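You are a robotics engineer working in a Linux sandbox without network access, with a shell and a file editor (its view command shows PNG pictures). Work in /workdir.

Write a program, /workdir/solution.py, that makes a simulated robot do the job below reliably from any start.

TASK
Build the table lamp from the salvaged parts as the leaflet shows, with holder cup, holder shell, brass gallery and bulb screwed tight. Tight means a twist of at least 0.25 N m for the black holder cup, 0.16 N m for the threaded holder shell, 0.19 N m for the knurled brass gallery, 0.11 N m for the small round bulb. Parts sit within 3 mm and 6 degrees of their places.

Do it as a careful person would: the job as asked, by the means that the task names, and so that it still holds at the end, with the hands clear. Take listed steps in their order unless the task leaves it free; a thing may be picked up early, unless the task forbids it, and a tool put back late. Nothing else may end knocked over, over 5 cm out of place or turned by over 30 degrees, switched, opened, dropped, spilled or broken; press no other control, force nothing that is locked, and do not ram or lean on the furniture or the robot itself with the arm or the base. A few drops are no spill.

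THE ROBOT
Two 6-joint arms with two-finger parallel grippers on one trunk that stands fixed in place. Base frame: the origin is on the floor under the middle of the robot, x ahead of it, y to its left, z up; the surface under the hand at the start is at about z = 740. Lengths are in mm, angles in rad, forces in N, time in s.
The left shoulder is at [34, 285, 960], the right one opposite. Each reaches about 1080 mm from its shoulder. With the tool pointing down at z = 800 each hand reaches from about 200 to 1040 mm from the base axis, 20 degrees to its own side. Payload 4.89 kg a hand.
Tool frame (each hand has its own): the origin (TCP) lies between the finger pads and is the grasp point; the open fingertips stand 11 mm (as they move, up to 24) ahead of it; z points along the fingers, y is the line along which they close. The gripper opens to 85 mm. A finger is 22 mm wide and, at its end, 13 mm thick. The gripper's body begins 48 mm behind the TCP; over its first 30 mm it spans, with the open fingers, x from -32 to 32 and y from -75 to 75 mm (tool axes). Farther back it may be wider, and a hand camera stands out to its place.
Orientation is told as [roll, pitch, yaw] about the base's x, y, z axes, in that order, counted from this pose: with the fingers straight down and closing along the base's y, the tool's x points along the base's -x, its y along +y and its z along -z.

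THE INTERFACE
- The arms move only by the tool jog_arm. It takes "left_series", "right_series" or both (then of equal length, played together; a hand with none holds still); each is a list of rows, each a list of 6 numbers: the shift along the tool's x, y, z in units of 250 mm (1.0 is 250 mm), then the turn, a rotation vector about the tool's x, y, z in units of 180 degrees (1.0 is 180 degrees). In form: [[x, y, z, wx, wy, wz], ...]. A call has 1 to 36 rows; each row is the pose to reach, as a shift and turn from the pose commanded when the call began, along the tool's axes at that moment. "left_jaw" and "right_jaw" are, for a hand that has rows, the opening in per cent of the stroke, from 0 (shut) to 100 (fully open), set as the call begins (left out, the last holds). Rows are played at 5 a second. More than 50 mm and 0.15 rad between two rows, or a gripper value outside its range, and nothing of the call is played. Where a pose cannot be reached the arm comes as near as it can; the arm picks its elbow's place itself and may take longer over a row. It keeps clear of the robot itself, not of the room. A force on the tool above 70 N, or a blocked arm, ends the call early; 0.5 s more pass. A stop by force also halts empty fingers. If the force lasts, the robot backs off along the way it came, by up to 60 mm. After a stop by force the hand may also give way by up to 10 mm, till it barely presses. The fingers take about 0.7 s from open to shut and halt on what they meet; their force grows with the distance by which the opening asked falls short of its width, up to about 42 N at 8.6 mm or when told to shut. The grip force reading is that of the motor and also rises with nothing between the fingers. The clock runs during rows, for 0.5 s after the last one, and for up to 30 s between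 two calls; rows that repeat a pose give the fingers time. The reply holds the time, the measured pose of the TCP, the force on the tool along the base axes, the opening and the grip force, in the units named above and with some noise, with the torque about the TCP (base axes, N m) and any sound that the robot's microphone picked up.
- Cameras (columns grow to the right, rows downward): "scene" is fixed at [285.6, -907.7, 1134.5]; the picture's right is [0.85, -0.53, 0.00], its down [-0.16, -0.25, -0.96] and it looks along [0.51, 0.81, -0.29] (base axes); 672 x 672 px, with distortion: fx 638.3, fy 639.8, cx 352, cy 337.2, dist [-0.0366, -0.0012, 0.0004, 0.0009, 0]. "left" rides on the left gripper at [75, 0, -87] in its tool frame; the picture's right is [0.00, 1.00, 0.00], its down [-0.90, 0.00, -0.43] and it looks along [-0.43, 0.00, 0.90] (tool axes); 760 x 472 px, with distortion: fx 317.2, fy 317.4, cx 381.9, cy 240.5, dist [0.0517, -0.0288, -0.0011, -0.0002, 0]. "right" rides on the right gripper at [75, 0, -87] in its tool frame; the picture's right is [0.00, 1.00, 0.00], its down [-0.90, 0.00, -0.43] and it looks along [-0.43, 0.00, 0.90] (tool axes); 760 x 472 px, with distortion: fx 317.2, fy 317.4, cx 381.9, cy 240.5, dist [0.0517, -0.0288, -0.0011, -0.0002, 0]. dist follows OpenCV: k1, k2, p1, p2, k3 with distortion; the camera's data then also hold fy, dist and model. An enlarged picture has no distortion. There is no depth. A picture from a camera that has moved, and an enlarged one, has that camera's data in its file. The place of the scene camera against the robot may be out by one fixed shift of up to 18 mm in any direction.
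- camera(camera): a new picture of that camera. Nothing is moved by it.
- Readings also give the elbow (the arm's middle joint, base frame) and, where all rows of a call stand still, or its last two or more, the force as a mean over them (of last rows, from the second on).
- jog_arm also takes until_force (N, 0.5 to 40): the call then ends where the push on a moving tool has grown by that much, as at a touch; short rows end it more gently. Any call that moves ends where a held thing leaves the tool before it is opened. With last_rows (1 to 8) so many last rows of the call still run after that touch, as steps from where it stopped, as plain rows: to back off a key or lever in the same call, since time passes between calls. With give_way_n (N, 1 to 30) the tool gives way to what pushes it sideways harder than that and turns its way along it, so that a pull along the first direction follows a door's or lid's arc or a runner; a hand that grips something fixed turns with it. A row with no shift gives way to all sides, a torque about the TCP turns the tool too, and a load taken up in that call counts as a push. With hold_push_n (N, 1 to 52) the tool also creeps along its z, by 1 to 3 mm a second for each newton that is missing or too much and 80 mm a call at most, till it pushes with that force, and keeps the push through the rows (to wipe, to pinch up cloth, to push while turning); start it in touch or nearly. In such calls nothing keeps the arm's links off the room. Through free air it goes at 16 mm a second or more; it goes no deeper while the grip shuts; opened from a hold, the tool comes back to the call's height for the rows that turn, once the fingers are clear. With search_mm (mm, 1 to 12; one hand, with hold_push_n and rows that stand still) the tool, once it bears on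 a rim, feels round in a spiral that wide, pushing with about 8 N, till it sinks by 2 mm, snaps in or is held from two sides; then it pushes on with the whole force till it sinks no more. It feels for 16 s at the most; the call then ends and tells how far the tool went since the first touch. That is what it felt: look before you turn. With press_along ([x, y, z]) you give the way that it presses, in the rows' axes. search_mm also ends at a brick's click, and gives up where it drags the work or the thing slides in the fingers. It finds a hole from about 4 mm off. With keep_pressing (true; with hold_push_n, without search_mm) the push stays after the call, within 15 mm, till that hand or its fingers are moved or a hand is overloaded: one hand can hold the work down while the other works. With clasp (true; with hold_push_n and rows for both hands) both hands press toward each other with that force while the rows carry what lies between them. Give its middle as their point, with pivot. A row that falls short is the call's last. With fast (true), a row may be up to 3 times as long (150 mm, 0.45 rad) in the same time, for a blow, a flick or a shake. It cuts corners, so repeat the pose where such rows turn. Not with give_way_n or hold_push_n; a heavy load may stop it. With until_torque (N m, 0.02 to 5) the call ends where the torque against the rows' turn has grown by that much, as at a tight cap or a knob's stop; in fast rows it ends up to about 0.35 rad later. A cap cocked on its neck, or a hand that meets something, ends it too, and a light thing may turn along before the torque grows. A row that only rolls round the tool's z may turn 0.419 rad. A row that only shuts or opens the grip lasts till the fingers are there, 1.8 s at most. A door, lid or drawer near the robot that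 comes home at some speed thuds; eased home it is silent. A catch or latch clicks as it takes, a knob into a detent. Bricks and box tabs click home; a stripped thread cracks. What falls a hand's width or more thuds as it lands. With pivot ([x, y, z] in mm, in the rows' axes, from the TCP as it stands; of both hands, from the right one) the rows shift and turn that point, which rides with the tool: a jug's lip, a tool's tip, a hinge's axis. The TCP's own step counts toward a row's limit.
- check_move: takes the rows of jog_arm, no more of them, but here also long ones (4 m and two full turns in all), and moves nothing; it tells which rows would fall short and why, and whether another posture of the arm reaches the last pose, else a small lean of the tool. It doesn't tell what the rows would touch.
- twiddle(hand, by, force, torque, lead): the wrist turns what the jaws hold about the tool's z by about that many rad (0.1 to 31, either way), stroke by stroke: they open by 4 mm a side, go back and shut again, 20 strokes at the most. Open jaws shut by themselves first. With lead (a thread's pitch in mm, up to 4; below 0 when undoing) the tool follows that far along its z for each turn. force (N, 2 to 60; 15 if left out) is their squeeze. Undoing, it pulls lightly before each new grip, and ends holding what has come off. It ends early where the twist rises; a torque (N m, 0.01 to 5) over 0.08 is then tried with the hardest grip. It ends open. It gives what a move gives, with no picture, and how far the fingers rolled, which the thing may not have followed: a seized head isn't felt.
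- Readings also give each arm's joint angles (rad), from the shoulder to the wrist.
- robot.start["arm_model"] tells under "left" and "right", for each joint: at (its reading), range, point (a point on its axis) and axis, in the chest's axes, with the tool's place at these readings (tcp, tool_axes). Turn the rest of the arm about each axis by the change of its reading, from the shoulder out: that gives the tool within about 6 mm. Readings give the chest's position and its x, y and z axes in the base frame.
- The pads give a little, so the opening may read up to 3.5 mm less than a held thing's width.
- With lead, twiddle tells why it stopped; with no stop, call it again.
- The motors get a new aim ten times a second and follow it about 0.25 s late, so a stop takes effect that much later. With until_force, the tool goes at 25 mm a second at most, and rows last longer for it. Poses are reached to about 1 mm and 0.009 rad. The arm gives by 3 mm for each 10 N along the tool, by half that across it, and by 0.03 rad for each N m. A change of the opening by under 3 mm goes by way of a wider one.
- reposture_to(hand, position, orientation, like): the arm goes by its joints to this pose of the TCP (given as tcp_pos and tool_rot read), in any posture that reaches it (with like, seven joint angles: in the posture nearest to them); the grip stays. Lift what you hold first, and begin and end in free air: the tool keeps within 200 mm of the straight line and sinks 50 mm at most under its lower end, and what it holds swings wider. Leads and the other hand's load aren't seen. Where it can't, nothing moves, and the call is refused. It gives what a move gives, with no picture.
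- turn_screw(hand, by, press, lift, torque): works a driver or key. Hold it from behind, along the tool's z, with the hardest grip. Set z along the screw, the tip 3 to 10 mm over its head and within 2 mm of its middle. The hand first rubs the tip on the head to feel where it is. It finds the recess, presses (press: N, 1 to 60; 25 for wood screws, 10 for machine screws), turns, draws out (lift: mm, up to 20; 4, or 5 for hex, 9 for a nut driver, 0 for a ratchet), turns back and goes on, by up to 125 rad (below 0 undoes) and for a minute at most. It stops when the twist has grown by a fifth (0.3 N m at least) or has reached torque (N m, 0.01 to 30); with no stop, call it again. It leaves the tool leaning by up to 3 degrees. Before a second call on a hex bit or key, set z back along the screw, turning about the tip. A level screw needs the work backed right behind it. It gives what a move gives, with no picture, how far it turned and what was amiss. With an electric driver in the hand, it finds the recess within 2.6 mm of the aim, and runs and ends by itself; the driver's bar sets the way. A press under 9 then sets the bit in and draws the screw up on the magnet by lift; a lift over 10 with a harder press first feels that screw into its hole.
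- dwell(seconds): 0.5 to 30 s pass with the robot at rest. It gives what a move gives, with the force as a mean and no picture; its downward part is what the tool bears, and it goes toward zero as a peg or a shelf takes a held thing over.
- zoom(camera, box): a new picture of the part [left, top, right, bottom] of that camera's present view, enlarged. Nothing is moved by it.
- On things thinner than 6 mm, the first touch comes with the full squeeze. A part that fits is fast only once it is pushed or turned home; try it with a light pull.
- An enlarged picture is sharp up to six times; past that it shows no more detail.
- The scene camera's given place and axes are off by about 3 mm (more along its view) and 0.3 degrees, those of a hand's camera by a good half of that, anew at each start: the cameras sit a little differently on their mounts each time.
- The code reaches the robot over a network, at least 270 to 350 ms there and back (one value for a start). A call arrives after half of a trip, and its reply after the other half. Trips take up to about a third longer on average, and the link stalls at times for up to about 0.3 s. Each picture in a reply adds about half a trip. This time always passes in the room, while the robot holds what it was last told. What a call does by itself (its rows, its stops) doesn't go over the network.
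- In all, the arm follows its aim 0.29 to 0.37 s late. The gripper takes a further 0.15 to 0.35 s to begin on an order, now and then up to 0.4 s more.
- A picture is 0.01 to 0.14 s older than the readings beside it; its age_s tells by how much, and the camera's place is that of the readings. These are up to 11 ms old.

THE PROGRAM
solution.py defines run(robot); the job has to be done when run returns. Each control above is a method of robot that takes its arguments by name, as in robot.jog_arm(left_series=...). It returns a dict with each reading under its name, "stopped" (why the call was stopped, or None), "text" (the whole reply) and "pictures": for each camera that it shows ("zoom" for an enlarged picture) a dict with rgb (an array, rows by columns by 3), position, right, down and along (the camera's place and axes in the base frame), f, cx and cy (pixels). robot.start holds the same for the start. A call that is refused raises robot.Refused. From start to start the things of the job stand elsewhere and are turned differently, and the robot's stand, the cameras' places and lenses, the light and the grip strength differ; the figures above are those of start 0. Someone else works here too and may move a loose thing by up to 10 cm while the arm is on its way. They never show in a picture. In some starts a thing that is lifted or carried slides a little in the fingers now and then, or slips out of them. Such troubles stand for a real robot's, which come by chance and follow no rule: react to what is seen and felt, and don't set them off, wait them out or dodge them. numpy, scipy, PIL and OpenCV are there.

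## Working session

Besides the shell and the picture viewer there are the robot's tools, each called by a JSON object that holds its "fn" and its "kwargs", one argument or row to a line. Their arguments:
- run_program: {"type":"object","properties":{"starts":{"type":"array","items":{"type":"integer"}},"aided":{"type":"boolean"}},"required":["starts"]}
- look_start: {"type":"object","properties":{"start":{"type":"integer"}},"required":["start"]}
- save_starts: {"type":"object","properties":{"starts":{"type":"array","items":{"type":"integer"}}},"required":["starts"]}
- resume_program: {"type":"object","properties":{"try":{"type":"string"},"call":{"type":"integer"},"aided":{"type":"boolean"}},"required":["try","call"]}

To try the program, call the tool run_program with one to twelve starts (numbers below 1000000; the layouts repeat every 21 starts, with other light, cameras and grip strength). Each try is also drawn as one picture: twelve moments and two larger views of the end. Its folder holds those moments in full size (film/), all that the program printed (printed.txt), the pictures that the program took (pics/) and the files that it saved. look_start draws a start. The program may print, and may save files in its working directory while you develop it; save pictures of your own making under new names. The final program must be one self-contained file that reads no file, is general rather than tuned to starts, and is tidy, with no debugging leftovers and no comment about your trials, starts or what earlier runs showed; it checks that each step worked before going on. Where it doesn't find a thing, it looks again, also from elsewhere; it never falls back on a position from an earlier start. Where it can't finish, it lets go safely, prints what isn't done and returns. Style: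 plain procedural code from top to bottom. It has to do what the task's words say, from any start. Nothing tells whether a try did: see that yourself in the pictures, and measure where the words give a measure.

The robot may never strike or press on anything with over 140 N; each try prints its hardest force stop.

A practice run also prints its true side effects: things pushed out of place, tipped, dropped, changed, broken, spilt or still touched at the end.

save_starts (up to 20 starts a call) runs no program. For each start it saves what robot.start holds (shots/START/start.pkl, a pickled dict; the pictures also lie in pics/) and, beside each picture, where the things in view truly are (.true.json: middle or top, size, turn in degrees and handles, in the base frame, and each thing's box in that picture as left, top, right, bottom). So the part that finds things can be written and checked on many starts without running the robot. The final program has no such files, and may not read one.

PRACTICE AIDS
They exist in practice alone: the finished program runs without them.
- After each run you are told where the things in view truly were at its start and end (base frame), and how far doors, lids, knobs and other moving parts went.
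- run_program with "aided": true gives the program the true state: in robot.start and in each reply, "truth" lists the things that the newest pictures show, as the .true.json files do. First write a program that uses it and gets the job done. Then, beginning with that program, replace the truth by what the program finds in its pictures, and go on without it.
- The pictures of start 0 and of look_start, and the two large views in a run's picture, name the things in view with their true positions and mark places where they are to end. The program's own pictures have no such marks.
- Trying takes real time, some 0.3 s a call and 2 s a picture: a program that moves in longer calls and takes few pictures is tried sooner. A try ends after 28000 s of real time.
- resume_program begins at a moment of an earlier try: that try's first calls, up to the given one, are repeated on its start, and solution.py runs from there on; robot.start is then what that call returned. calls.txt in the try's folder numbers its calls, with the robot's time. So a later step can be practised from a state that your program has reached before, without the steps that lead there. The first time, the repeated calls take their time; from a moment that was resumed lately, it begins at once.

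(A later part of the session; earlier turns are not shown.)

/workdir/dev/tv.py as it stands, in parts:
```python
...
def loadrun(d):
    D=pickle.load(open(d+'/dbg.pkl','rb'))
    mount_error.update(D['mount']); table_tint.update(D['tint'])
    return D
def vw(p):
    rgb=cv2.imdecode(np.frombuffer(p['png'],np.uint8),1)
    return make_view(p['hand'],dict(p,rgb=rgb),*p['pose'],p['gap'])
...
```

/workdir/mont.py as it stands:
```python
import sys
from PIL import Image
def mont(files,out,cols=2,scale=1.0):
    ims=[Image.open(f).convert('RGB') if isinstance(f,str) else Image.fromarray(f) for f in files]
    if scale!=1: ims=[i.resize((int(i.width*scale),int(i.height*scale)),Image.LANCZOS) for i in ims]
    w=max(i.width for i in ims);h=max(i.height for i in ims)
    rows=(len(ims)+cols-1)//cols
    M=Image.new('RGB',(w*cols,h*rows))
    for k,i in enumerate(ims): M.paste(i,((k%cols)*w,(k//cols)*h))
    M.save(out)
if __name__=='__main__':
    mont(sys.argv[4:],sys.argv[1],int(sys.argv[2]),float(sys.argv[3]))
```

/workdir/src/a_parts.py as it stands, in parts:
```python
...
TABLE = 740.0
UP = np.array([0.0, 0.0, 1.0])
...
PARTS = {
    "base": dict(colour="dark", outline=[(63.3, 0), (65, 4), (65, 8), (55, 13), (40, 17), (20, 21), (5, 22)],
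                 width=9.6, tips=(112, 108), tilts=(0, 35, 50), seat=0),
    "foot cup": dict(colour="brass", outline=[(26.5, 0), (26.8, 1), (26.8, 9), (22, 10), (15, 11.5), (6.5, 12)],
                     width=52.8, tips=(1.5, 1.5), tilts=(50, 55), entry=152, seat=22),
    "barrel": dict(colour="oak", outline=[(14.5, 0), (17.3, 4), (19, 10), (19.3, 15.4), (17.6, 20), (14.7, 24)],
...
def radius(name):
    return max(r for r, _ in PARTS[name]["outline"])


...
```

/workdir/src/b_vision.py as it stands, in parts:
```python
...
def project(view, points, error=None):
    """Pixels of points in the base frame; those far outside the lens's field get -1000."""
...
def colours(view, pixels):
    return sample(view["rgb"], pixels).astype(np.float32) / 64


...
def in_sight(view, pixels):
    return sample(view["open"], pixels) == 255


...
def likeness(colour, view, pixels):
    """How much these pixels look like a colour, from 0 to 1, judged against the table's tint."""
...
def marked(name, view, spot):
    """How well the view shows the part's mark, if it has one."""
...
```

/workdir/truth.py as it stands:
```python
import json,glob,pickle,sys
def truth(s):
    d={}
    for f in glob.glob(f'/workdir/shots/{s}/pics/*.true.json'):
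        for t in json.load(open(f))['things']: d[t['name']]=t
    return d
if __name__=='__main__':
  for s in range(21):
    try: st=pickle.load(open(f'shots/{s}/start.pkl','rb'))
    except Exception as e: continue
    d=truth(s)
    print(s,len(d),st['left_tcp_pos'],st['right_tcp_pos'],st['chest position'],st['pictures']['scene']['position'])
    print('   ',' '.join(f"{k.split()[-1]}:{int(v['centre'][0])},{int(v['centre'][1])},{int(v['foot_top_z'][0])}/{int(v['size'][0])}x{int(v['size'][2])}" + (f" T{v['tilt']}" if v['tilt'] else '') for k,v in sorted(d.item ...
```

```bash
cd /workdir; cat src/g_task.py
```

```text
# ---------------------------------------------------------------- keeping track of things

SURVEY = np.array([(780, 240, 1080, -130, 30), (820, 380, 1080, -70, 10), (740, 320, 1080, 0, 10),
                   (800, 120, 1080, 130, 30), (760, 400, 1080, 130, 20)], float)


def learn_table_tint(views):
    points = np.mgrid[720:950:10, -450:450:10, TABLE:TABLE + 1].T[0]
    for hand in HANDS:
        seen = [tints(view, project(view, points))[in_sight(view, project(view, points))]
                for view in views if view["hand"] == hand]
        table_tint[hand] = np.median(np.concatenate(seen), 0)


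def map_clutter(views):
    """Turns all on the table that is neither bare table nor a part into posts."""
    bare, top = table_top(views)
    top = ndimage.binary_erosion(top, iterations=4)
    other = top & ~bare
    for name, spot in spots.items():
        other &= np.linalg.norm(GRID - spot[:2], axis=2) > radius(name) + 10
    other = ndimage.binary_opening(other, iterations=2)
    depth = np.cumsum(other, 0) - np.maximum.accumulate(np.cumsum(other, 0) * ~other, 0)
    heights = np.minimum(10 + 2 * CELL * ndimage.maximum_filter(depth, (5, 31)), 280)
    labels, count = ndimage.label(other)
    small = np.bincount(labels.ravel())[labels] * CELL ** 2 < 80 ** 2
    heights = np.where(small, 35, heights)
    clutter[:] = [(*GRID[i, j], 10, TABLE + heights[i, j]) for i, j in np.argwhere(other) if i % 4 == 0 and j % 4 == 0]
    table_room[:] = ndimage.distance_transform_edt(top & ~other) * CELL


def survey(offset):
    """Looks over the table with both hands and finds the base, the loose parts and all that is in the way."""
    views = []
    for hand, side in HANDS.items():
        for pose in SURVEY:
            travel(hand, shifted(pose, [offset, 0, 0]) * [1, side, 1, side, 1])
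            views.append(look(hand))
    names = [name for name in PARTS if name not in built and name != load.get("name")]
    if not table_tint:
        learn_table_tint(views)
        for least in (0.2, 0.3):
            calibrate_cameras(views, find_parts(names, views, least=least))
    found = find_parts(names, views)
    for name in set(names) & set(spots):
        if name not in found or np.linalg.norm(found[name] - spots[name]) > 6:
            doubt(name)
    spots.update(found)
    map_clutter(views)


def need(*names):
    """Makes sure that it is known where these things stand, looking again from elsewhere if it isn't."""
    for offset in (0, -50, 40):
        if not all(name in spots for name in names):
            survey(offset)
    if not all(name in spots for name in names):
        raise LookupError("can't find the " + " and the ".join(name for name in names if name not in spots))


def still_there(name, view):
    """Measures a thing's spot anew in a view and tells whether it is about the same.

    If the thing is gone, it is looked for in all that the camera sees.
    """
    if edges(name, view, spots[name], 2)["seen"].mean() < 0.4:
        return True
    spot, share = fit_outline(name, [view], spots[name], reach=6)
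    if share > 0.35 and np.linalg.norm(spot - spots[name]) < 8:
        spots[name] = spot
        return True
    del spots[name]
    spots.update(find_parts([name], [look(view["hand"])], taken=list(spots.values())))
    doubt(name)
    return False


def views_around(middle, half_width):
    """Enlarged views of a point from up to three sides, taken one by one as they are asked for."""
    beside = holding_pose(np.array([25, 0, 178]), middle, TURNS, -30)
    hands = sorted(HANDS, key=lambda hand: np.linalg.norm(pose_of(hand)[:3] - middle))
    for side in sorted(np.split(beside, 3), key=lambda side: abs(side[6, 3] - pose_of(hands[0])[3])):
        for hand in hands:
            score, pose = best_turn(hand, [side], 85, posts(), 0.1 * abs(side[:, 3] - side[6, 3]))
            if score > -np.inf:
                travel(hand, pose)
                yield look(hand, middle, half_width)
                break


def seen_on_lamp(name):
    """Tells whether the part is seen to sit on the lamp at the right height."""
    part = PARTS[name]
    bottom = spots["base"] + UP * part["rest" if "turns" in part else "seat"]
    for view in views_around(bottom + UP * height(name) / 2, extent(name) + 15):
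        spot, share = fit_outline(name, [view], bottom, reach=4, springs=(30, 30, 0.02))
        if marked(name, view, bottom) > 0.7 if "mark" in part else share > 0.45 and abs(spot[2] - bottom[2]) < 3:
            return True
    return False


# ---------------------------------------------------------------- handling

def close_on(hand, name, grip, bottom, lean=0):
    """Lowers the open hand to the grip pose and shuts it. Tells whether it has the thing."""
    if not go(hand, shifted(grip, UP * 2), until_force=8):
        settle(hand, grip, 0.7)
        set_jaws(hand, 0)
        if abs(gap_of(hand) - PARTS[name]["width"]) < (6 if lean else 3):
            tcp, axes = tool_of(hand)
            load.update(hand=hand, name=name, tilt=grip[4] + lean, offset=(bottom - tcp) @ axes * [1, 0, 1])
            del spots[name]
            return True
        set_jaws(hand, opening(name))
    doubt(name)
    go(hand, shifted(grip, UP * hover_height(name)))
    return False


def pick_up(hand, name, grip):
    """Goes to the thing, checks on the way down that it is still there, and grips it. Tells whether it has it."""
    turn, tilt = grip[3:]
    travel(hand, shifted(grip, UP * hover_height(name)), jaws=opening(name))
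    if not still_there(name, look(hand)):
        return False
    near = (ROD_TOP if name == "base" else height(name)) + 10 - PARTS[name]["tips"][bool(tilt)]
    stopped = go(hand, holding_pose(grip_offset(name, tilt), spots[name] + UP * near, turn, tilt), step=20)
    if stopped or not still_there(name, look(hand, spots[name] + UP * height(name) / 2, radius(name) + 20)):
        go(hand, shifted(grip, UP * hover_height(name)))
        return False
    grip = holding_pose(grip_offset(name, tilt), spots[name], turn, tilt)
    settle(hand, shifted(grip, UP * near), 1.0)
    return close_on(hand, name, grip, spots[name])


def load_spot():
    tcp, axes = tool_of(load["hand"])
    return tcp + axes @ load["offset"]


def measure_load():
    """Looks where the carried part is in the fingers now; it may have slid down in them."""
    hand, name = load["hand"], load["name"]
    view = look(hand, load_spot() + UP * height(name) / 2, radius(name) + height(name) / 4 + 12)
    sideways = 0.05 if load["tilt"] else 3
    fits = [fit_outline(name, [view], load_spot() - UP * slide, 5, (sideways, sideways, 0.05)) for slide in (0, 6)]
    spot, share = max(fits, key=lambda fit: fit[1])
    if share > 0.3:
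        tcp, axes = tool_of(hand)
        load["offset"] = (spot - tcp) @ axes


def let_go(hand, name, clear_level):
    """Opens the jaws and draws the hand back till the fingertips are above clear_level."""
    load.clear()
    set_jaws(hand, min(PARTS[name]["width"] + 12, 85))
    pose = pose_of(hand)
    if pose[4] > 10:
        pose = shifted(pose, -45 * tool_axes(pose)[:, 2])
        go(hand, pose, step=15)
    go(hand, shifted(pose, UP * max(clear_level + 25 - pose[2], 0)), step=25)


def set_down(places):
    """Sets the carried thing on the first of these spots that the hand reaches, as upright as the hand can turn it."""
    hand, name, tilt = load["hand"], load["name"], min(load["tilt"], 65)
    axes = tool_axes(np.array([0, 0, 0, 0, tilt]))
    points = load_points() @ axes.T
    foot = np.r_[points.mean(0)[:2], points[:, 2].min()] @ axes
    for spot in places:
        score, pose = plan_pick(hand, name, spot, tilt, foot)
        if score > -np.inf:
            break
    else:
        raise RuntimeError("there is no free place for the " + name)
    go(hand, shifted(pose_of(hand), UP * 15), step=8)
    travel(hand, shifted(pose, UP * 15), low=True)
    go(hand, shifted(pose, -UP * 8), step=3, until_force=6)
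    spots[name] = spot
    let_go(hand, name, TABLE + (ROD_TOP if name == "base" else height(name)))


def stand_up(name):
    """Looks closely at a part that has moved. If it has fallen, it is turned toward upright and set down again."""
    wide = next(views_around(spots[name], 300), None)
    if wide is None:
        raise LookupError("the %s is out of reach" % name)
    spots.update(find_parts([name], [wide], taken=[spots[other] for other in spots if other != name]))
    spot, share = fit_posture(name, list(views_around(spots[name] + UP * radius(name), extent(name) + 25)), spots[name])
    if share < 0.4:
        del spots[name]
        return
    spots[name], lean = under_middle(name, spot), np.degrees(np.arccos(np.clip(axis_of(spot)[2], -1, 1)))
    if lean < 10 and spot[2] < TABLE + 4:
        return doubtful.remove(name)
    score, hand, grip = plan_righting(name, spot, lean)
    if score == -np.inf:
        raise LookupError("can't get at the fallen " + name)
    travel(hand, shifted(grip, UP * 70), jaws=opening(name))
    settle(hand, shifted(grip, UP * min(extent(name) + 15, 70)), 1.0)
    if close_on(hand, name, grip, spot[:3], lean):
        set_down(free_spots(name, (spot[:3] + [780, 0, TABLE]) / 2))


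def shift(name, suits):
    """Moves a thing to the nearest spot with which suits() holds. Tells whether there is such a spot."""
    plan = plan_shift(name, suits) if name != "base" or "ball" not in built else None
    if plan and name in doubtful:
        stand_up(name)
    elif plan and pick_up(plan[0], name, plan[1]):
        set_down([plan[2]])
    return bool(plan)


def make_way(name):
    """Moves the part, the lamp or a neighbour of theirs, so that the part can be taken to the lamp."""
    def suits():
        return plan_transfer(name, spots["base"])[0] > 15 and lamp_in_reach(2)

    if shift(name, suits):
        return
    for other in sorted(spots, key=lambda other: np.linalg.norm(spots[other] - spots[name]))[1:]:
        spot = spots[other]
        if other != "base":
            spots[other] = spot + [0, 5000, 0]
        helps = other == "base" or suits()
        spots[other] = spot
        if helps and shift(other, suits):
            return
    raise LookupError("can't get at the " + name)


# ---------------------------------------------------------------- building

def lower_onto_lamp():
    """Lowers the carried part till it rests, feeling for the way where it bears on a rim. Tells whether it does."""
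    hand, part = load["hand"], PARTS[load["name"]]
    entry, rest = TABLE + part["entry"], TABLE + part.get("rest", part["seat"])
    touched = go(hand, shifted(pose_of(hand), UP * (entry - 7 - load_spot()[2])), step=3, until_force=4)
    for searches in range(4):
        if rest + 2 < load_spot()[2] < entry - 3.5 or not (touched or searches):
            go(hand, shifted(pose_of(hand), UP * (rest - 10 - load_spot()[2])), step=5, until_force=6, give_way_n=2)
        if load_spot()[2] < rest + 3 or searches == 3:
            return load_spot()[2] < rest + 3
        jog(hand, np.zeros((5, 6)), hold_push_n=8, search_mm=4, press_along=(-UP @ tool_of(hand)[1]).tolist())


def put_on():
    """Carries the part over the lamp, sets it on and lets go."""
    hand, name, tilt = load["hand"], load["name"], load["tilt"]
    part = PARTS[name]
    go(hand, shifted(pose_of(hand), UP * hover_height(name)), step=20)
    for _ in range(4):
        need("base")
        score, home = plan_place(hand, name, spots["base"], tilt)
        if score == -np.inf:
            break
        over = holding_pose(load["offset"], spots["base"] + UP * (part["entry"] + 22), home[3], tilt)
        travel(hand, shifted(over, 110 * backward(over)))
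        if not still_there("base", look(hand, spots["base"], 90)):
            continue
        measure_load()
        go(hand, holding_pose(load["offset"], spots["base"] + UP * (part["entry"] + 15), home[3], tilt))
        settle(hand, holding_pose(load["offset"], spots["base"] + UP * (part["entry"] + 5), home[3], tilt), 0.4)
        if lower_onto_lamp():
            return let_go(hand, name, TABLE + max(lamp_top(), top_on_lamp(name)))
        go(hand, shifted(pose_of(hand), UP * (TABLE + part["entry"] + 20 - load_spot()[2])), step=5, give_way_n=2)
    raise RuntimeError("the %s doesn't go on the lamp" % name)


def roll(hand, angle, row_angle=0.41, **options):
    """Rolls the hand about its own axis. Gives whether it was stopped early and the turns that it made."""
    rows = np.zeros((int(np.ceil(abs(angle) / row_angle)), 6))
    rows[:, 5] = np.linspace(0, angle, len(rows) + 1)[1:] / np.pi
    before = pose_of(hand)[3]
    return jog(hand, rows, **options), (before - pose_of(hand)[3]) / 360


def screw_tight(name):
    """Turns the part down stroke by stroke, each centred anew on the lamp, and then slowly up to its torque."""
    part, offset = PARTS[name], grip_offset(name, 0)
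    (tight, aim), wide = part["torque"], min(part["width"] + 16, 85)
    margin, hand = plan_screwing(name, spots["base"])
    if margin < 0:
        raise LookupError("the lamp is out of reach")
    over = holding_pose(offset, spots["base"] + UP * (part["rest"] + height(name) + 12 - part["tips"][0]), 0, 0)
    over[3] = 160 - arm_at(hand, over)[1]
    travel(hand, over, jaws=wide)
    stops = 0
    while turned.setdefault(name, 0.0) < part["turns"] + 2:
        if not still_there("base", look(hand, spots["base"], 90)):
            raise RuntimeError("the lamp has been moved")
        level = np.interp(turned[name], [0, part["turns"]], [part["rest"], part["seat"]])
        settle(hand, holding_pose(offset, spots["base"] + UP * level, over[3], 0))
        set_jaws(hand, 0)
        if abs(gap_of(hand) - part["width"]) > 3:
            raise RuntimeError("the fingers don't find the %s on the lamp" % name)
        if stops:
            stopped, stroke = roll(hand, 3.0, 0.1, hold_push_n=8, until_torque=aim)
        else:
            stopped, stroke = roll(hand, 5.55, hold_push_n=5, until_torque=0.7 * aim)
        twist = -reading[hand + "_torque"][2]
        stops = stops + 1 if stopped else 0
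        turned[name] += stroke
        if stops > 1 and turned[name] < part["turns"] - 0.4:
            turned[name] += roll(hand, -2 * np.pi * stroke - 0.01)[1]
            raise RuntimeError("the %s binds before it is home" % name)
        if stops > 3 or stops > 1 and twist > tight + 0.02:
            return let_go(hand, name, TABLE + lamp_top())
        set_jaws(hand, wide)
        roll(hand, -2 * np.pi * stroke - 0.01)
    raise LookupError("the %s turns without getting tight" % name)


def fetch(name):
    """Takes the next step toward getting the part on the lamp."""
    need(name)
    if name in doubtful:
        return stand_up(name)
    if not lamp_in_reach(8) and shift("base", lambda: lamp_in_reach(20)):
        return
    score, hand, grip = plan_transfer(name, spots["base"])
    if score == -np.inf:
        make_way(name)
    elif pick_up(hand, name, grip):
        put_on()


def make_safe():
    """Sets down what is being carried and opens the jaws."""
    if load:
        set_down(free_spots(load["name"], load_spot()))
    for hand in HANDS:
        set_jaws(hand, min(gap_of(hand) + 14, 85))


def fit(name):
    """Gets one part on the lamp and tight, starting over where something goes wrong."""
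    for _ in range(20):
        try:
            need("base")
            if name not in built and name not in spots and seen_on_lamp(name):
                built.append(name)
            if name in built:
                return screw_tight(name) if "turns" in PARTS[name] else None
            fetch(name)
        except (RuntimeError, robot.Refused) as trouble:
            print("Trying again:", trouble)
            make_safe()
    raise LookupError("too many tries with the " + name)


def run(real_robot):
    global robot
    robot = real_robot
    note(robot.start)
    to_do = list(PARTS)[1:]
    try:
        need(*PARTS)
        while to_do:
            fit(to_do[0])
            del to_do[0]
    except Exception as trouble:
        print("Stopped: %s. Not done: %s." % (trouble, ", ".join(to_do)))
        make_safe()
    for hand in HANDS:
        travel(hand, parking(hand))
```

```bash
cd /workdir; cat dev/instr.py dev/e9.py dev/tv.py dev/v4.py; ls runs | tail -30; du -sh runs; df -h . | tail -1
```

```text
# ======== development instrumentation ========
import pickle as _pk, time as _time, traceback as _tb
np.set_printoptions(precision=1, suppress=True, linewidth=250)
_NAMES={'cast iron lamp base':'base','brass foot cup':'foot cup','turned oak barrel':'barrel','brown reel insulator':'reel','white porcelain disc':'disc','green glazed ball':'ball','brass neck sleeve':'sleeve','black holder cup':'holder cup','porcelain holder insert':'insert','threaded holder shell':'shell','knurled brass gallery':'gallery','small round bulb':'bulb','cream glass shade':'shade'}
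_T={}; _LOG=open('log.txt','w'); _depth=[0]; _n=[0]; _pics=[]; _ctx=[]
def _log(*a): print('%6.1f'%reading.get('time_s',0),' '*_depth[0],*a,file=_LOG,flush=True)
def _tspot(t):
    c=np.array(t['centre'][:2]+[t['foot_top_z'][0]],float)
    if 'base' in t['name']: a=np.radians(t['yaw']+90); c[:2]-=2*np.array([np.cos(a),np.sin(a)])
    return c
def _truth(r):
    for t in r.get('truth',[]):
        n=_NAMES.get(t['name'],t['name']); new=dict(t,spot=_tspot(t)); old=_T.get(n); _T[n]=new
        if old is not None and (np.linalg.norm(old['spot']-new['spot'])>1.5 or abs(old['tilt']-new['tilt'])>1 or (n=='base' and abs(old['yaw']-new['yaw'])>2)):
            rel=''
            for h in HANDS:
                if np.linalg.norm(tool_of(h)[0]-new['centre'])<70 and gap_of(h)<80: rel=' inhand %s'%((np.array(new['centre'])-tool_of(h)[0])@tool_of(h)[1])
            _log('      T',n,new['spot'],'tilt',new['tilt'],'yaw',new['yaw'],rel)
class _R:
    def __init__(s,r): s.r=r; s.start=r.start; s.Refused=r.Refused
    def __getattr__(s,k):
        f=getattr(s.r,k)
        def call(**a):
            r=f(**a); _n[0]+=1
            if k in('camera','zoom'):
                h=a['camera']; p=r['pictures']['zoom' if k=='zoom' else h]; _log('    #%d'%_n[0],k,h,'pic',len(_pics)); _truth(r)
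                if h in HANDS: _pics.append(dict({x:y for x,y in p.items() if x!='rgb'},png=cv2.imencode('.jpg',p['rgb'],[1,97,cv2.IMWRITE_JPEG_SAMPLING_FACTOR,0x111111])[1].tobytes(),hand=h,pose=tool_of(h),gap=gap_of(h),T={n:(t['spot'],t['tilt']) for n,t in _T.items()},ctx=list(_ctx),spots=dict(spots),built=list(built),load=dict(load),time=reading['time_s']))
            elif 'time_s' in r:
                reading.update((x,y) for x,y in r.items() if x!='pictures')
                h=a.get('hand') or ('left' if 'left_series' in a else 'right')
                o=' '.join('%s=%s'%(x[:11],round(y,2)) for x,y in a.items() if isinstance(y,(int,float)))
                snd=' '.join(str(y) for x,y in r.items() if 'sound' in x or 'hear' in x or 'since' in x)
                _log('    #%d'%_n[0],h[0],len(a.get(h+'_series',[])),o,pose_of(h),'F',np.array(r[h+'_force']),'Tz',r[h+'_torque'][2],'gap',gap_of(h),(r['stopped'] or '')[-60:],snd); _truth(r)
            return r
        return call
def _short(x):
    if isinstance(x,dict): return '{..}' if 'rgb' in x else '{'+', '.join('%s %s'%(k,_short(v)) for k,v in x.items())+'}'
    if isinstance(x,(list,tuple)): return '('+', '.join(_short(v) for v in x)+')'
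    return '%.2f'%x if isinstance(x,float) else str(x)
def _wrap(name):
    f=globals()[name]
    def g(*a,**k):
        _log('>',name,_short(a)[:150],_short(k)[:60] if k else '',_short(load) if name in('put_on','lower_onto_lamp') else ''); _depth[0]+=1; _ctx.append((name,)+tuple(x for x in a if isinstance(x,str)))
        try: r=f(*a,**k)
        except Exception as e:
            if not hasattr(e,'logged'): e.logged=1; _log('EXC',repr(e),'' if isinstance(e,RuntimeError) else _tb.format_exc())
            raise
        finally: _depth[0]-=1; _ctx.pop()
        if r is not None: _log('<',name,_short(r)[:500])
        return r
    globals()[name]=g
for _f in 'survey pick_up put_on measure_load lower_onto_lamp screw_tight still_there fetch let_go find_parts set_down shift plan_shift make_way seen_on_lamp make_safe stand_up'.split():
    if _f in globals(): _wrap(_f)
_fit=fit_outline
def fit_outline(name,views,spot,*a,**k):
    r=_fit(name,views,spot,*a,**k)
    if not (_ctx and _ctx[-1][0]=='find_parts'): _log('    fit',name,r[0],'moved',r[0]-spot,'share %.2f'%r[1],'ERR %s'%(r[0]-_T[name]['spot']) if name in _T else '')
    return r
_run=run
def run(r):
    t=_time.time()
    try:
        note(r.start); _truth(r.start); _run(_R(r))
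    except BaseException as e:
        _log(_tb.format_exc()); print('EXC',repr(e)[:200])
    _pk.dump(dict(pics=_pics,mount=mount_error,tint=table_tint,clutter=clutter),open('dbg.pkl','wb'))
    import resource; print('MB',resource.getrusage(0).ru_maxrss//1024,'built',len(built),'sim %.0f real %.0f'%(reading['time_s'],_time.time()-t))


# ======== experiment: lay every part on its side, then look at it ========
def _topple(name, lean):
    plans=[(*plan_pick(h,name,spots[name],t),h) for h in HANDS for t in (62,55,50)]
    plans=[p for p in plans if p[0]>-np.inf]
    if not plans: _log('no pick',name); return False
    _,grip,hand=max(plans,key=lambda p:p[0]+p[1][4])
    if not pick_up(hand,name,grip): return False
    tilt=max(load['tilt']-lean,-45); doubt(name)
    axes = tool_axes(np.array([0, 0, 0, 0, tilt])); points = load_points() @ axes.T
    foot = np.r_[points.mean(0)[:2], points[:, 2].min()] @ axes
    for spot in free_spots(name,load_spot()):
        score, pose = plan_pick(hand, name, spot, tilt, foot)
        if score > -np.inf:
            ok=np.array([clearance(hand,q[None],opening(name),posts())[0] for q in holding_pose(foot,spot,TURNS,tilt)])
            pose=holding_pose(foot,spot,np.random.choice(TURNS[ok>min(8,ok.max()-1)]),tilt); break
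    go(hand, shifted(pose_of(hand), UP * 15), step=8)
    travel(hand, shifted(pose, UP * 15), low=True)
    go(hand, shifted(unwound(hand,pose), -UP * 8), step=3, until_force=6)
    spots[name]=spot; let_go(hand,name,TABLE+60); _log('LAID',name,'heading',pose[3]+180,'lean',grip[4]-tilt)
    return True
def _exp(r):
    global robot
    robot=r; note(r.start); need(*PARTS); np.random.seed(int(spots['base'][0]))
    for name in list(PARTS)[1:]:
        try:
            if name in spots and _topple(name,{'bulb':70,'foot cup':110,'gallery':110}.get(name,90)):
                _ctx.append(('data',name)); list(views_around(spots[name]+UP*radius(name),extent(name)+25)); _ctx.pop()
        except Exception as e:
            _log('EXC',_tb.format_exc()); make_safe()
    _ctx.append(('data','survey'))
    for hand, side in HANDS.items():
        for pose in SURVEY: travel(hand, pose * [1, side, 1, side, 1]); look(hand)
_run=_exp
import sys, pickle, glob, time, numpy as np
sys.path.insert(0,'/workdir')
from mont import mont
from truth import truth
np.set_printoptions(precision=2, suppress=True, linewidth=200)
for f in sorted(glob.glob('/workdir/src/[a-z]_*.py')): exec(compile(open(f).read(),f,'exec'))
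if 'mount_error' not in globals():
    mount_error={h:np.zeros(6) for h in HANDS}; table_tint={}
NAMES={'cast iron lamp base':'base','brass foot cup':'foot cup','turned oak barrel':'barrel','brown reel insulator':'reel','white porcelain disc':'disc','green glazed ball':'ball','brass neck sleeve':'sleeve','black holder cup':'holder cup','porcelain holder insert':'insert','threaded holder shell':'shell','knurled brass gallery':'gallery','small round bulb':'bulb','cream glass shade':'shade'}
def tspot(t):
    c=np.array(t['centre'][:2]+[t['foot_top_z'][0]],float)
    if 'base' in t['name']: a=np.radians(t['yaw']+90); c[:2]-=2*np.array([np.cos(a),np.sin(a)])
    return c
def load_survey(s,keep=(0,1,2,3)):
    P=[p for k,p in enumerate(pickle.load(open(f'/workdir/data/survey_{s}.pkl','rb'))) if k%5 in keep]
    for h in HANDS: mount_error[h]=np.zeros(6)
    V=[make_view(p['hand'],p,*p['pose'],85) for p in P]
    T={NAMES[t['name']]:tspot(t) for p in P for t in p['truth'] if t['name'] in NAMES}
    learn_table_tint(V)
    return V,T
STARTS=(0,2,3,4,5,7,9,12,14,16,17,18)
def overlay(name,v,spot,reach=3,size=230,half=None):
    e=edges(name,v,spot,reach); m=project(v,spot+e['points']); c=(m.max(0)+m.min(0))/2; h=half or (m.max(0)-m.min(0)).max()*.68; k=size/2/h
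    im=cv2.warpAffine(v['rgb'].astype(np.float32)/64,np.array([[k,0,size/2-k*c[0]],[0,k,size/2-k*c[1]]]),(size,size),flags=cv2.INTER_CUBIC).clip(0,255).astype(np.uint8)
    for p,q,t in zip(m,e['pixels'],e['trust']):
        cv2.circle(im,tuple(((p-c)*k+size/2).round().astype(int).tolist()),0,(255,0,0),-1)
        if t>.3: cv2.circle(im,tuple(((q-c)*k+size/2).round().astype(int).tolist()),1,(0,255,255),-1)
    return im
def loadrun(d):
    D=pickle.load(open(d+'/dbg.pkl','rb'))
    mount_error.update(D['mount']); table_tint.update(D['tint'])
    return D
def vw(p):
    rgb=cv2.imdecode(np.frombuffer(p['png'],np.uint8),1)
    return make_view(p['hand'],dict(p,rgb=rgb),*p['pose'],p['gap'])
def draw(name,v,spot,reach=3,scale=.55):
    e=edges(name,v,spot,reach); m=project(v,spot+e['points']); im=cv2.resize((v['rgb']//64).astype(np.uint8),None,fx=scale,fy=scale,interpolation=cv2.INTER_AREA)
    for p,q,t in zip(m,e['pixels'],e['trust']):
        cv2.circle(im,tuple((p*scale).round().astype(int).tolist()),1,(255,0,0),-1)
        if t>.3: cv2.circle(im,tuple((q*scale).round().astype(int).tolist()),1,(0,255,255),-1)
    return im
exec(open('tv.py').read())
import collections
R=collections.defaultdict(list); A=collections.defaultdict(list); order=list(PARTS); ims=[]
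for d in sorted(glob.glob('/workdir/runs/014_*')):
    D=loadrun(d)
    for p in D['pics']:
        if p['ctx'] and p['ctx'][-1][0]=='seen_on_lamp':
            n=p['ctx'][-1][2]; v=vw(p)
            for m,out in ((n,R),(order[min(order.index(n)+1,12)],A)):
                part=PARTS[m]; b=p['spots']['base']+UP*part['rest' if 'turns' in part else 'seat']
                s,sh=fit_outline(m,[v],b,4,(30,30,.02)); out[m].append((sh,s[2]-b[2],marked(m,v,s)))
            if n=='insert' and len(ims)<6: ims.append(overlay(n,v,p['spots']['base']+UP*152,3,260))
for k in R:
    r=np.array(R[k]); a=np.array(A[k] or [[0,0,0]]); print(k,'present: share',r[:,0].min().round(2),'dz',r[:,1].min().round(1),r[:,1].max().round(1),'mark',r[:,2].min().round(2),'| absent share',a[:,0].max().round(2),'mark',a[:,2].max().round(2))
print(np.array(R['insert']).T)
mont(ims,'/tmp/a.png',6)
011_start7
011_start9
012_start0
012_start3
013_start1
013_start10
013_start11
013_start12
013_start13
013_start2
013_start4
013_start6
013_start8
013_start9
014_start12
014_start26
014_start28
014_start35
014_start36
014_start37
014_start38
014_start39
014_start40
014_start41
014_start8
014_start9
015_start100
015_start101
015_start108
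015_start110
1.7G	runs
/dev/vda        252G  3.3G   78G   4% /
```

```bash
cd /workdir; cat dev/v6.py dev/v8.py dev/ana3.py dev/ana4.py
```

```text
exec(open('tv.py').read())
import re
def ov(name,v,spot,size=200):
    e=edges(name,v,spot,3); m=project(v,placed(e['points'],spot)); c=(m.max(0)+m.min(0))/2; h=extent(name)*1.25/e['size']; k=size/2/h
    im=cv2.warpAffine(v['rgb'].astype(np.float32)/64,np.array([[k,0,size/2-k*c[0]],[0,k,size/2-k*c[1]]]),(size,size),flags=cv2.INTER_CUBIC).clip(0,255).astype(np.uint8)
    for p,q,t in zip(m,e['pixels'],e['trust']):
        cv2.circle(im,tuple(((p-c)*k+size/2).round().astype(int).tolist()),1,(255,0,0),-1)
        if t>.3: cv2.circle(im,tuple(((q-c)*k+size/2).round().astype(int).tolist()),0,(0,255,255),-1)
    return im
if __name__=='__main__':
  rows={}; ims={}
  for d in sorted(glob.glob('/workdir/runs/015_*')):
    D=loadrun(d); laid={m[1]:(float(m[2]),float(m[3])) for m in re.finditer(r'LAID (.*) heading (\S+) lean (\S+)',open(d+'/log.txt').read())}
    for n in laid:
        if sys.argv[1:] and n not in sys.argv[1:]: continue
        P=[p for p in D['pics'] if p['ctx'] and p['ctx'][0]==('data',n)]; V=[vw(p) for p in P]; t=time.time()
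        if not P: print("no views",d,n); continue
        s,sh=fit_posture(n,V,P[-1]['T'][n][0]+np.random.uniform(-4,4,3)); a=axis_of(s); T=P[-1]['T'][n]
        rows.setdefault(n,[]).append('%s views %d share %.2f lean %.0f (true %s) heading %.0f (laid %.0f) err %s low %.1f  %.1fs'%(d[-3:],len(V),sh,np.degrees(np.arccos(a[2])),T[1],np.degrees(np.arctan2(a[1],a[0]))%360,laid[n][0]%360,(under_middle(n,s)-T[0])[:2].round(1),placed(SURFACES[n],s)[:,2].min()-TABLE,time.time()-t))
        ims.setdefault(n,[]).extend([ov(n,v,s) for v in (V+V+V)[:3]])
  for n in rows: print(n); print('\n'.join('   '+r for r in rows[n]))
  if sys.argv[1:]: mont(sum(ims.values(),[]),'/tmp/a.png',6)
  else: mont(sum([x[:3] for x in ims.values()],[]),'/tmp/a.png',9)
exec(open('tv.py').read())
for d in sorted(glob.glob('/workdir/runs/015_*')):
    D=loadrun(d); P=[p for p in D['pics'] if p['ctx'] and p['ctx'][0]==('data','survey')]; V=[vw(p) for p in P]; T=P[-1]['T']; table=table_top(V); print(d)
    for n in list(PARTS)[1:]:
        doubtful.clear(); doubtful.add(n); t=time.time()
        C=sorted(candidates(n,V,*table),key=lambda c:-c[0])
        who=lambda s:min(((np.linalg.norm(s[:2]-q[0][:2]),m) for m,q in T.items()))
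        good=[c for c in C if who(c[2])[1]==n and who(c[2])[0]<25]; other=[(round(c[0],2),who(c[2])[1]) for c in C if who(c[2])[0]<30 and who(c[2])[1]!=n]; junk=[(round(c[0],2),c[2][:2].round().tolist()) for c in C if who(c[2])[0]>=30]
        print('  %-10s tilt %3d'%(n,T[n][1]),'true %.2f err %.1f'%(good[0][0],who(good[0][2])[0]) if good else 'MISSED','| other',other[:1],'| junk',junk[:1],'%.0fs'%(time.time()-t))
# screwing summary
import sys,re,numpy as np,collections
num=lambda s:np.array(s.split(),float)
D=collections.defaultdict(list)
for d in sys.argv[1:]:
    L=open(d+'/log.txt').read().split('\n'); s=d.split('start')[1]; cur=None
    for l in L:
        r=re.search(r'> screw_tight \((.*?)\)',l)
        if r: cur=r[1]; tot=0; out=[]
        if cur and ('> let_go' in l or 'EXC' in l): D[cur].append('%s: %.2f %s'%(s,tot/360,' '.join(out))); cur=None
        r=re.search(r'#\d+ [lr] (\d+) (.*?)\[(.*?)\] F \[(.*?)\] Tz (\S+) gap (\S+) (.*)',l)
        if r:
            pose=num(r[3])
            if cur and 'until_torq' in r[2]:
                tot+=prev[3]-pose[3]
                if 'amount' in r[7] or int(r[1])>14: out.append('[%s %+.2f>%+.2f %d°]'%('slow' if int(r[1])>14 else 'fast',tz,float(r[5]),prev[3]-pose[3]))
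            prev=pose; tz=float(r[5])
for k,v in D.items(): print(k); print('\n'.join('  '+x for x in v))
import sys,re,numpy as np,collections
num=lambda s:np.array(s.split(),float)
S=collections.defaultdict(list); M=collections.defaultdict(list); N=collections.Counter(); SE=collections.Counter()
for d in sys.argv[1:]:
    L=open(d+'/log.txt').read().split('\n'); s=d.split('start')[1]; cur=None; ml=False
    for l in L:
        r=re.search(r'> seen_on_lamp \((.*?), (.*?)\)',l)
        if r: cur=r[2]; S[cur].append(s+':')
        elif re.search(r'> (fetch|screw_tight)',l): cur=None
        r=re.search(r'fit (.*?) \[(.*?)\] moved \[(.*?)\] share (\S+) ERR \[(.*?)\]',l)
        if r and cur: S[cur][-1]+=' %s/%+.1f'%(r[4],num(r[3])[2])
        if '> measure_load' in l: ml=True; best=[]
        elif ml and r: best.append((float(r[4]),r[1],num(r[5])))
        elif ml and len(best)==2: b=max(best,key=lambda x:x[0]); M[b[1]].append((b[0],*b[2])); ml=False
        r=re.search(r'> lower_onto_lamp.*name (.*?),',l)
        if r: part=r[1]; N[part]+=1
        if 'search_mm' in l: SE[part]+=1
for k,v in S.items(): print(k,' | '.join(v))
np.set_printoptions(precision=2,suppress=True)
for k,v in M.items(): v=np.array(v); print(k,'min share',v[:,0].min(),'max err',abs(v[:,1:]).max(0),'searches',SE[k],'of',N[k])
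```

```bash
cd /workdir/dev; sed -i 's/marked(m,v,s)))/marked(m,v,b)))/' v4.py; sed -i "s/'mark',a\[:,2\].max().round(2))/'mark',a[:,2].max().round(2),'absent with dz ok',a[abs(a[:,1])<3,0].max(initial=0).round(2))/" v4.py; time python3 v4.py
```

```text
foot cup present: share 0.66 dz -1.8 0.8 mark 0.0 | absent share 0 mark 0 absent with dz ok 0
barrel present: share 0.63 dz -1.4 1.6 mark 0.0 | absent share 0.0 mark 0.0 absent with dz ok 0.0
reel present: share 0.54 dz 0.1 1.4 mark 0.0 | absent share 0.05 mark 0.0 absent with dz ok 0.05
disc present: share 0.82 dz -0.1 1.6 mark 0.0 | absent share 0.33 mark 0.0 absent with dz ok 0.02
ball present: share 0.86 dz -1.0 0.8 mark 0.0 | absent share 0.02 mark 0.0 absent with dz ok 0.0
sleeve present: share 0.59 dz -0.6 1.3 mark 0.0 | absent share 0.05 mark 0.0 absent with dz ok 0.04
holder cup present: share 0.8 dz -1.0 0.6 mark 0.0 | absent share 0.35 mark 0.0 absent with dz ok 0.35
insert present: share 0.28 dz -4.2 1.0 mark 0.78 | absent share 0.08 mark 0.0 absent with dz ok 0.08
shell present: share 0.49 dz -0.3 0.7 mark 0.87 | absent share 0.53 mark 0.23 absent with dz ok 0.0
gallery present: share 0.86 dz -0.6 0.8 mark 0.0 | absent share 0.05 mark 0.0 absent with dz ok 0.02
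bulb present: share 0.77 dz -1.7 -0.5 mark 0.64 | absent share 0.13 mark 0.0 absent with dz ok 0.02
shade present: share 0.82 dz -0.9 1.1 mark 0.0 | absent share 0.98 mark 0.0 absent with dz ok 0.98
[[ 0.28  0.29  0.51  0.52  0.46  0.51  0.53  0.52  0.51  0.51  0.51  0.52  0.31  0.5   0.45  0.53  0.29  0.28  0.51]
 [-0.1  -3.4   1.05  0.76  0.36  0.18 -0.77 -0.37  0.34 -0.57 -0.86 -0.32 -3.63 -0.57 -0.46 -0.48 -4.23 -4.18  0.18]
 [ 1.    0.78  0.78  1.    1.    1.    1.    1.    1.    1.    1.    1.    0.89  1.    1.    1.    1.    1.    1.  ]]
real	0m10.102s
user	0m10.180s
sys	0m0.361s
```

```bash
cd /workdir && python3 - <<'E'
import re
p='src/g_task.py'; s=open(p).read()
s=s.replace('''        if marked(name, view, bottom) > 0.7 if "mark" in part else share > 0.45 and abs(spot[2] - bottom[2]) < 3:''','''        if marked(name, view, bottom) > 0.7 or share > 0.45 and abs(spot[2] - bottom[2]) < 3:''')
open(p,'w').write(s)
E
cd dev; cat > v9.py <<'E'
exec(open('tv.py').read())
n=sys.argv[1]; ims=[]
for d in sorted(glob.glob('/workdir/runs/015_*')):
    D=loadrun(d); P=[p for p in D['pics'] if p['ctx'] and p['ctx'][0]==('data','survey')]; V=[vw(p) for p in P]; T=P[-1]['T']
    c=T[n][0]*[1,1,0]+UP*(TABLE+radius(n)); print(d,T[n])
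    k=0
    for v in sorted(V,key=lambda v:np.linalg.norm(v['place']-c)):
        px=project(v,c[None])
        if in_sight(v,px[None]).all() and k<4:
            k+=1; g=np.stack(np.meshgrid(np.arange(-70,70,.7),np.arange(-70,70,.7)),-1)+px[0]
            ims.append(colours(v,g).clip(0,255).astype(np.uint8)); ims.append(np.dstack([likeness(PARTS[n]['colour'],v,g)*255]*3).astype(np.uint8))
mont(ims,'/tmp/a.png',8)
E
python3 v9.py shade
```

```text
/workdir/runs/015_start100 (array([ 859., -503.,  728.]), 90)
/workdir/runs/015_start101 (array([ 879., -340.,  734.]), 90)
/workdir/runs/015_start108 (array([ 662., -378.,  736.]), 90)
/workdir/runs/015_start110 (array([ 702., -303.,  738.]), 90)
```

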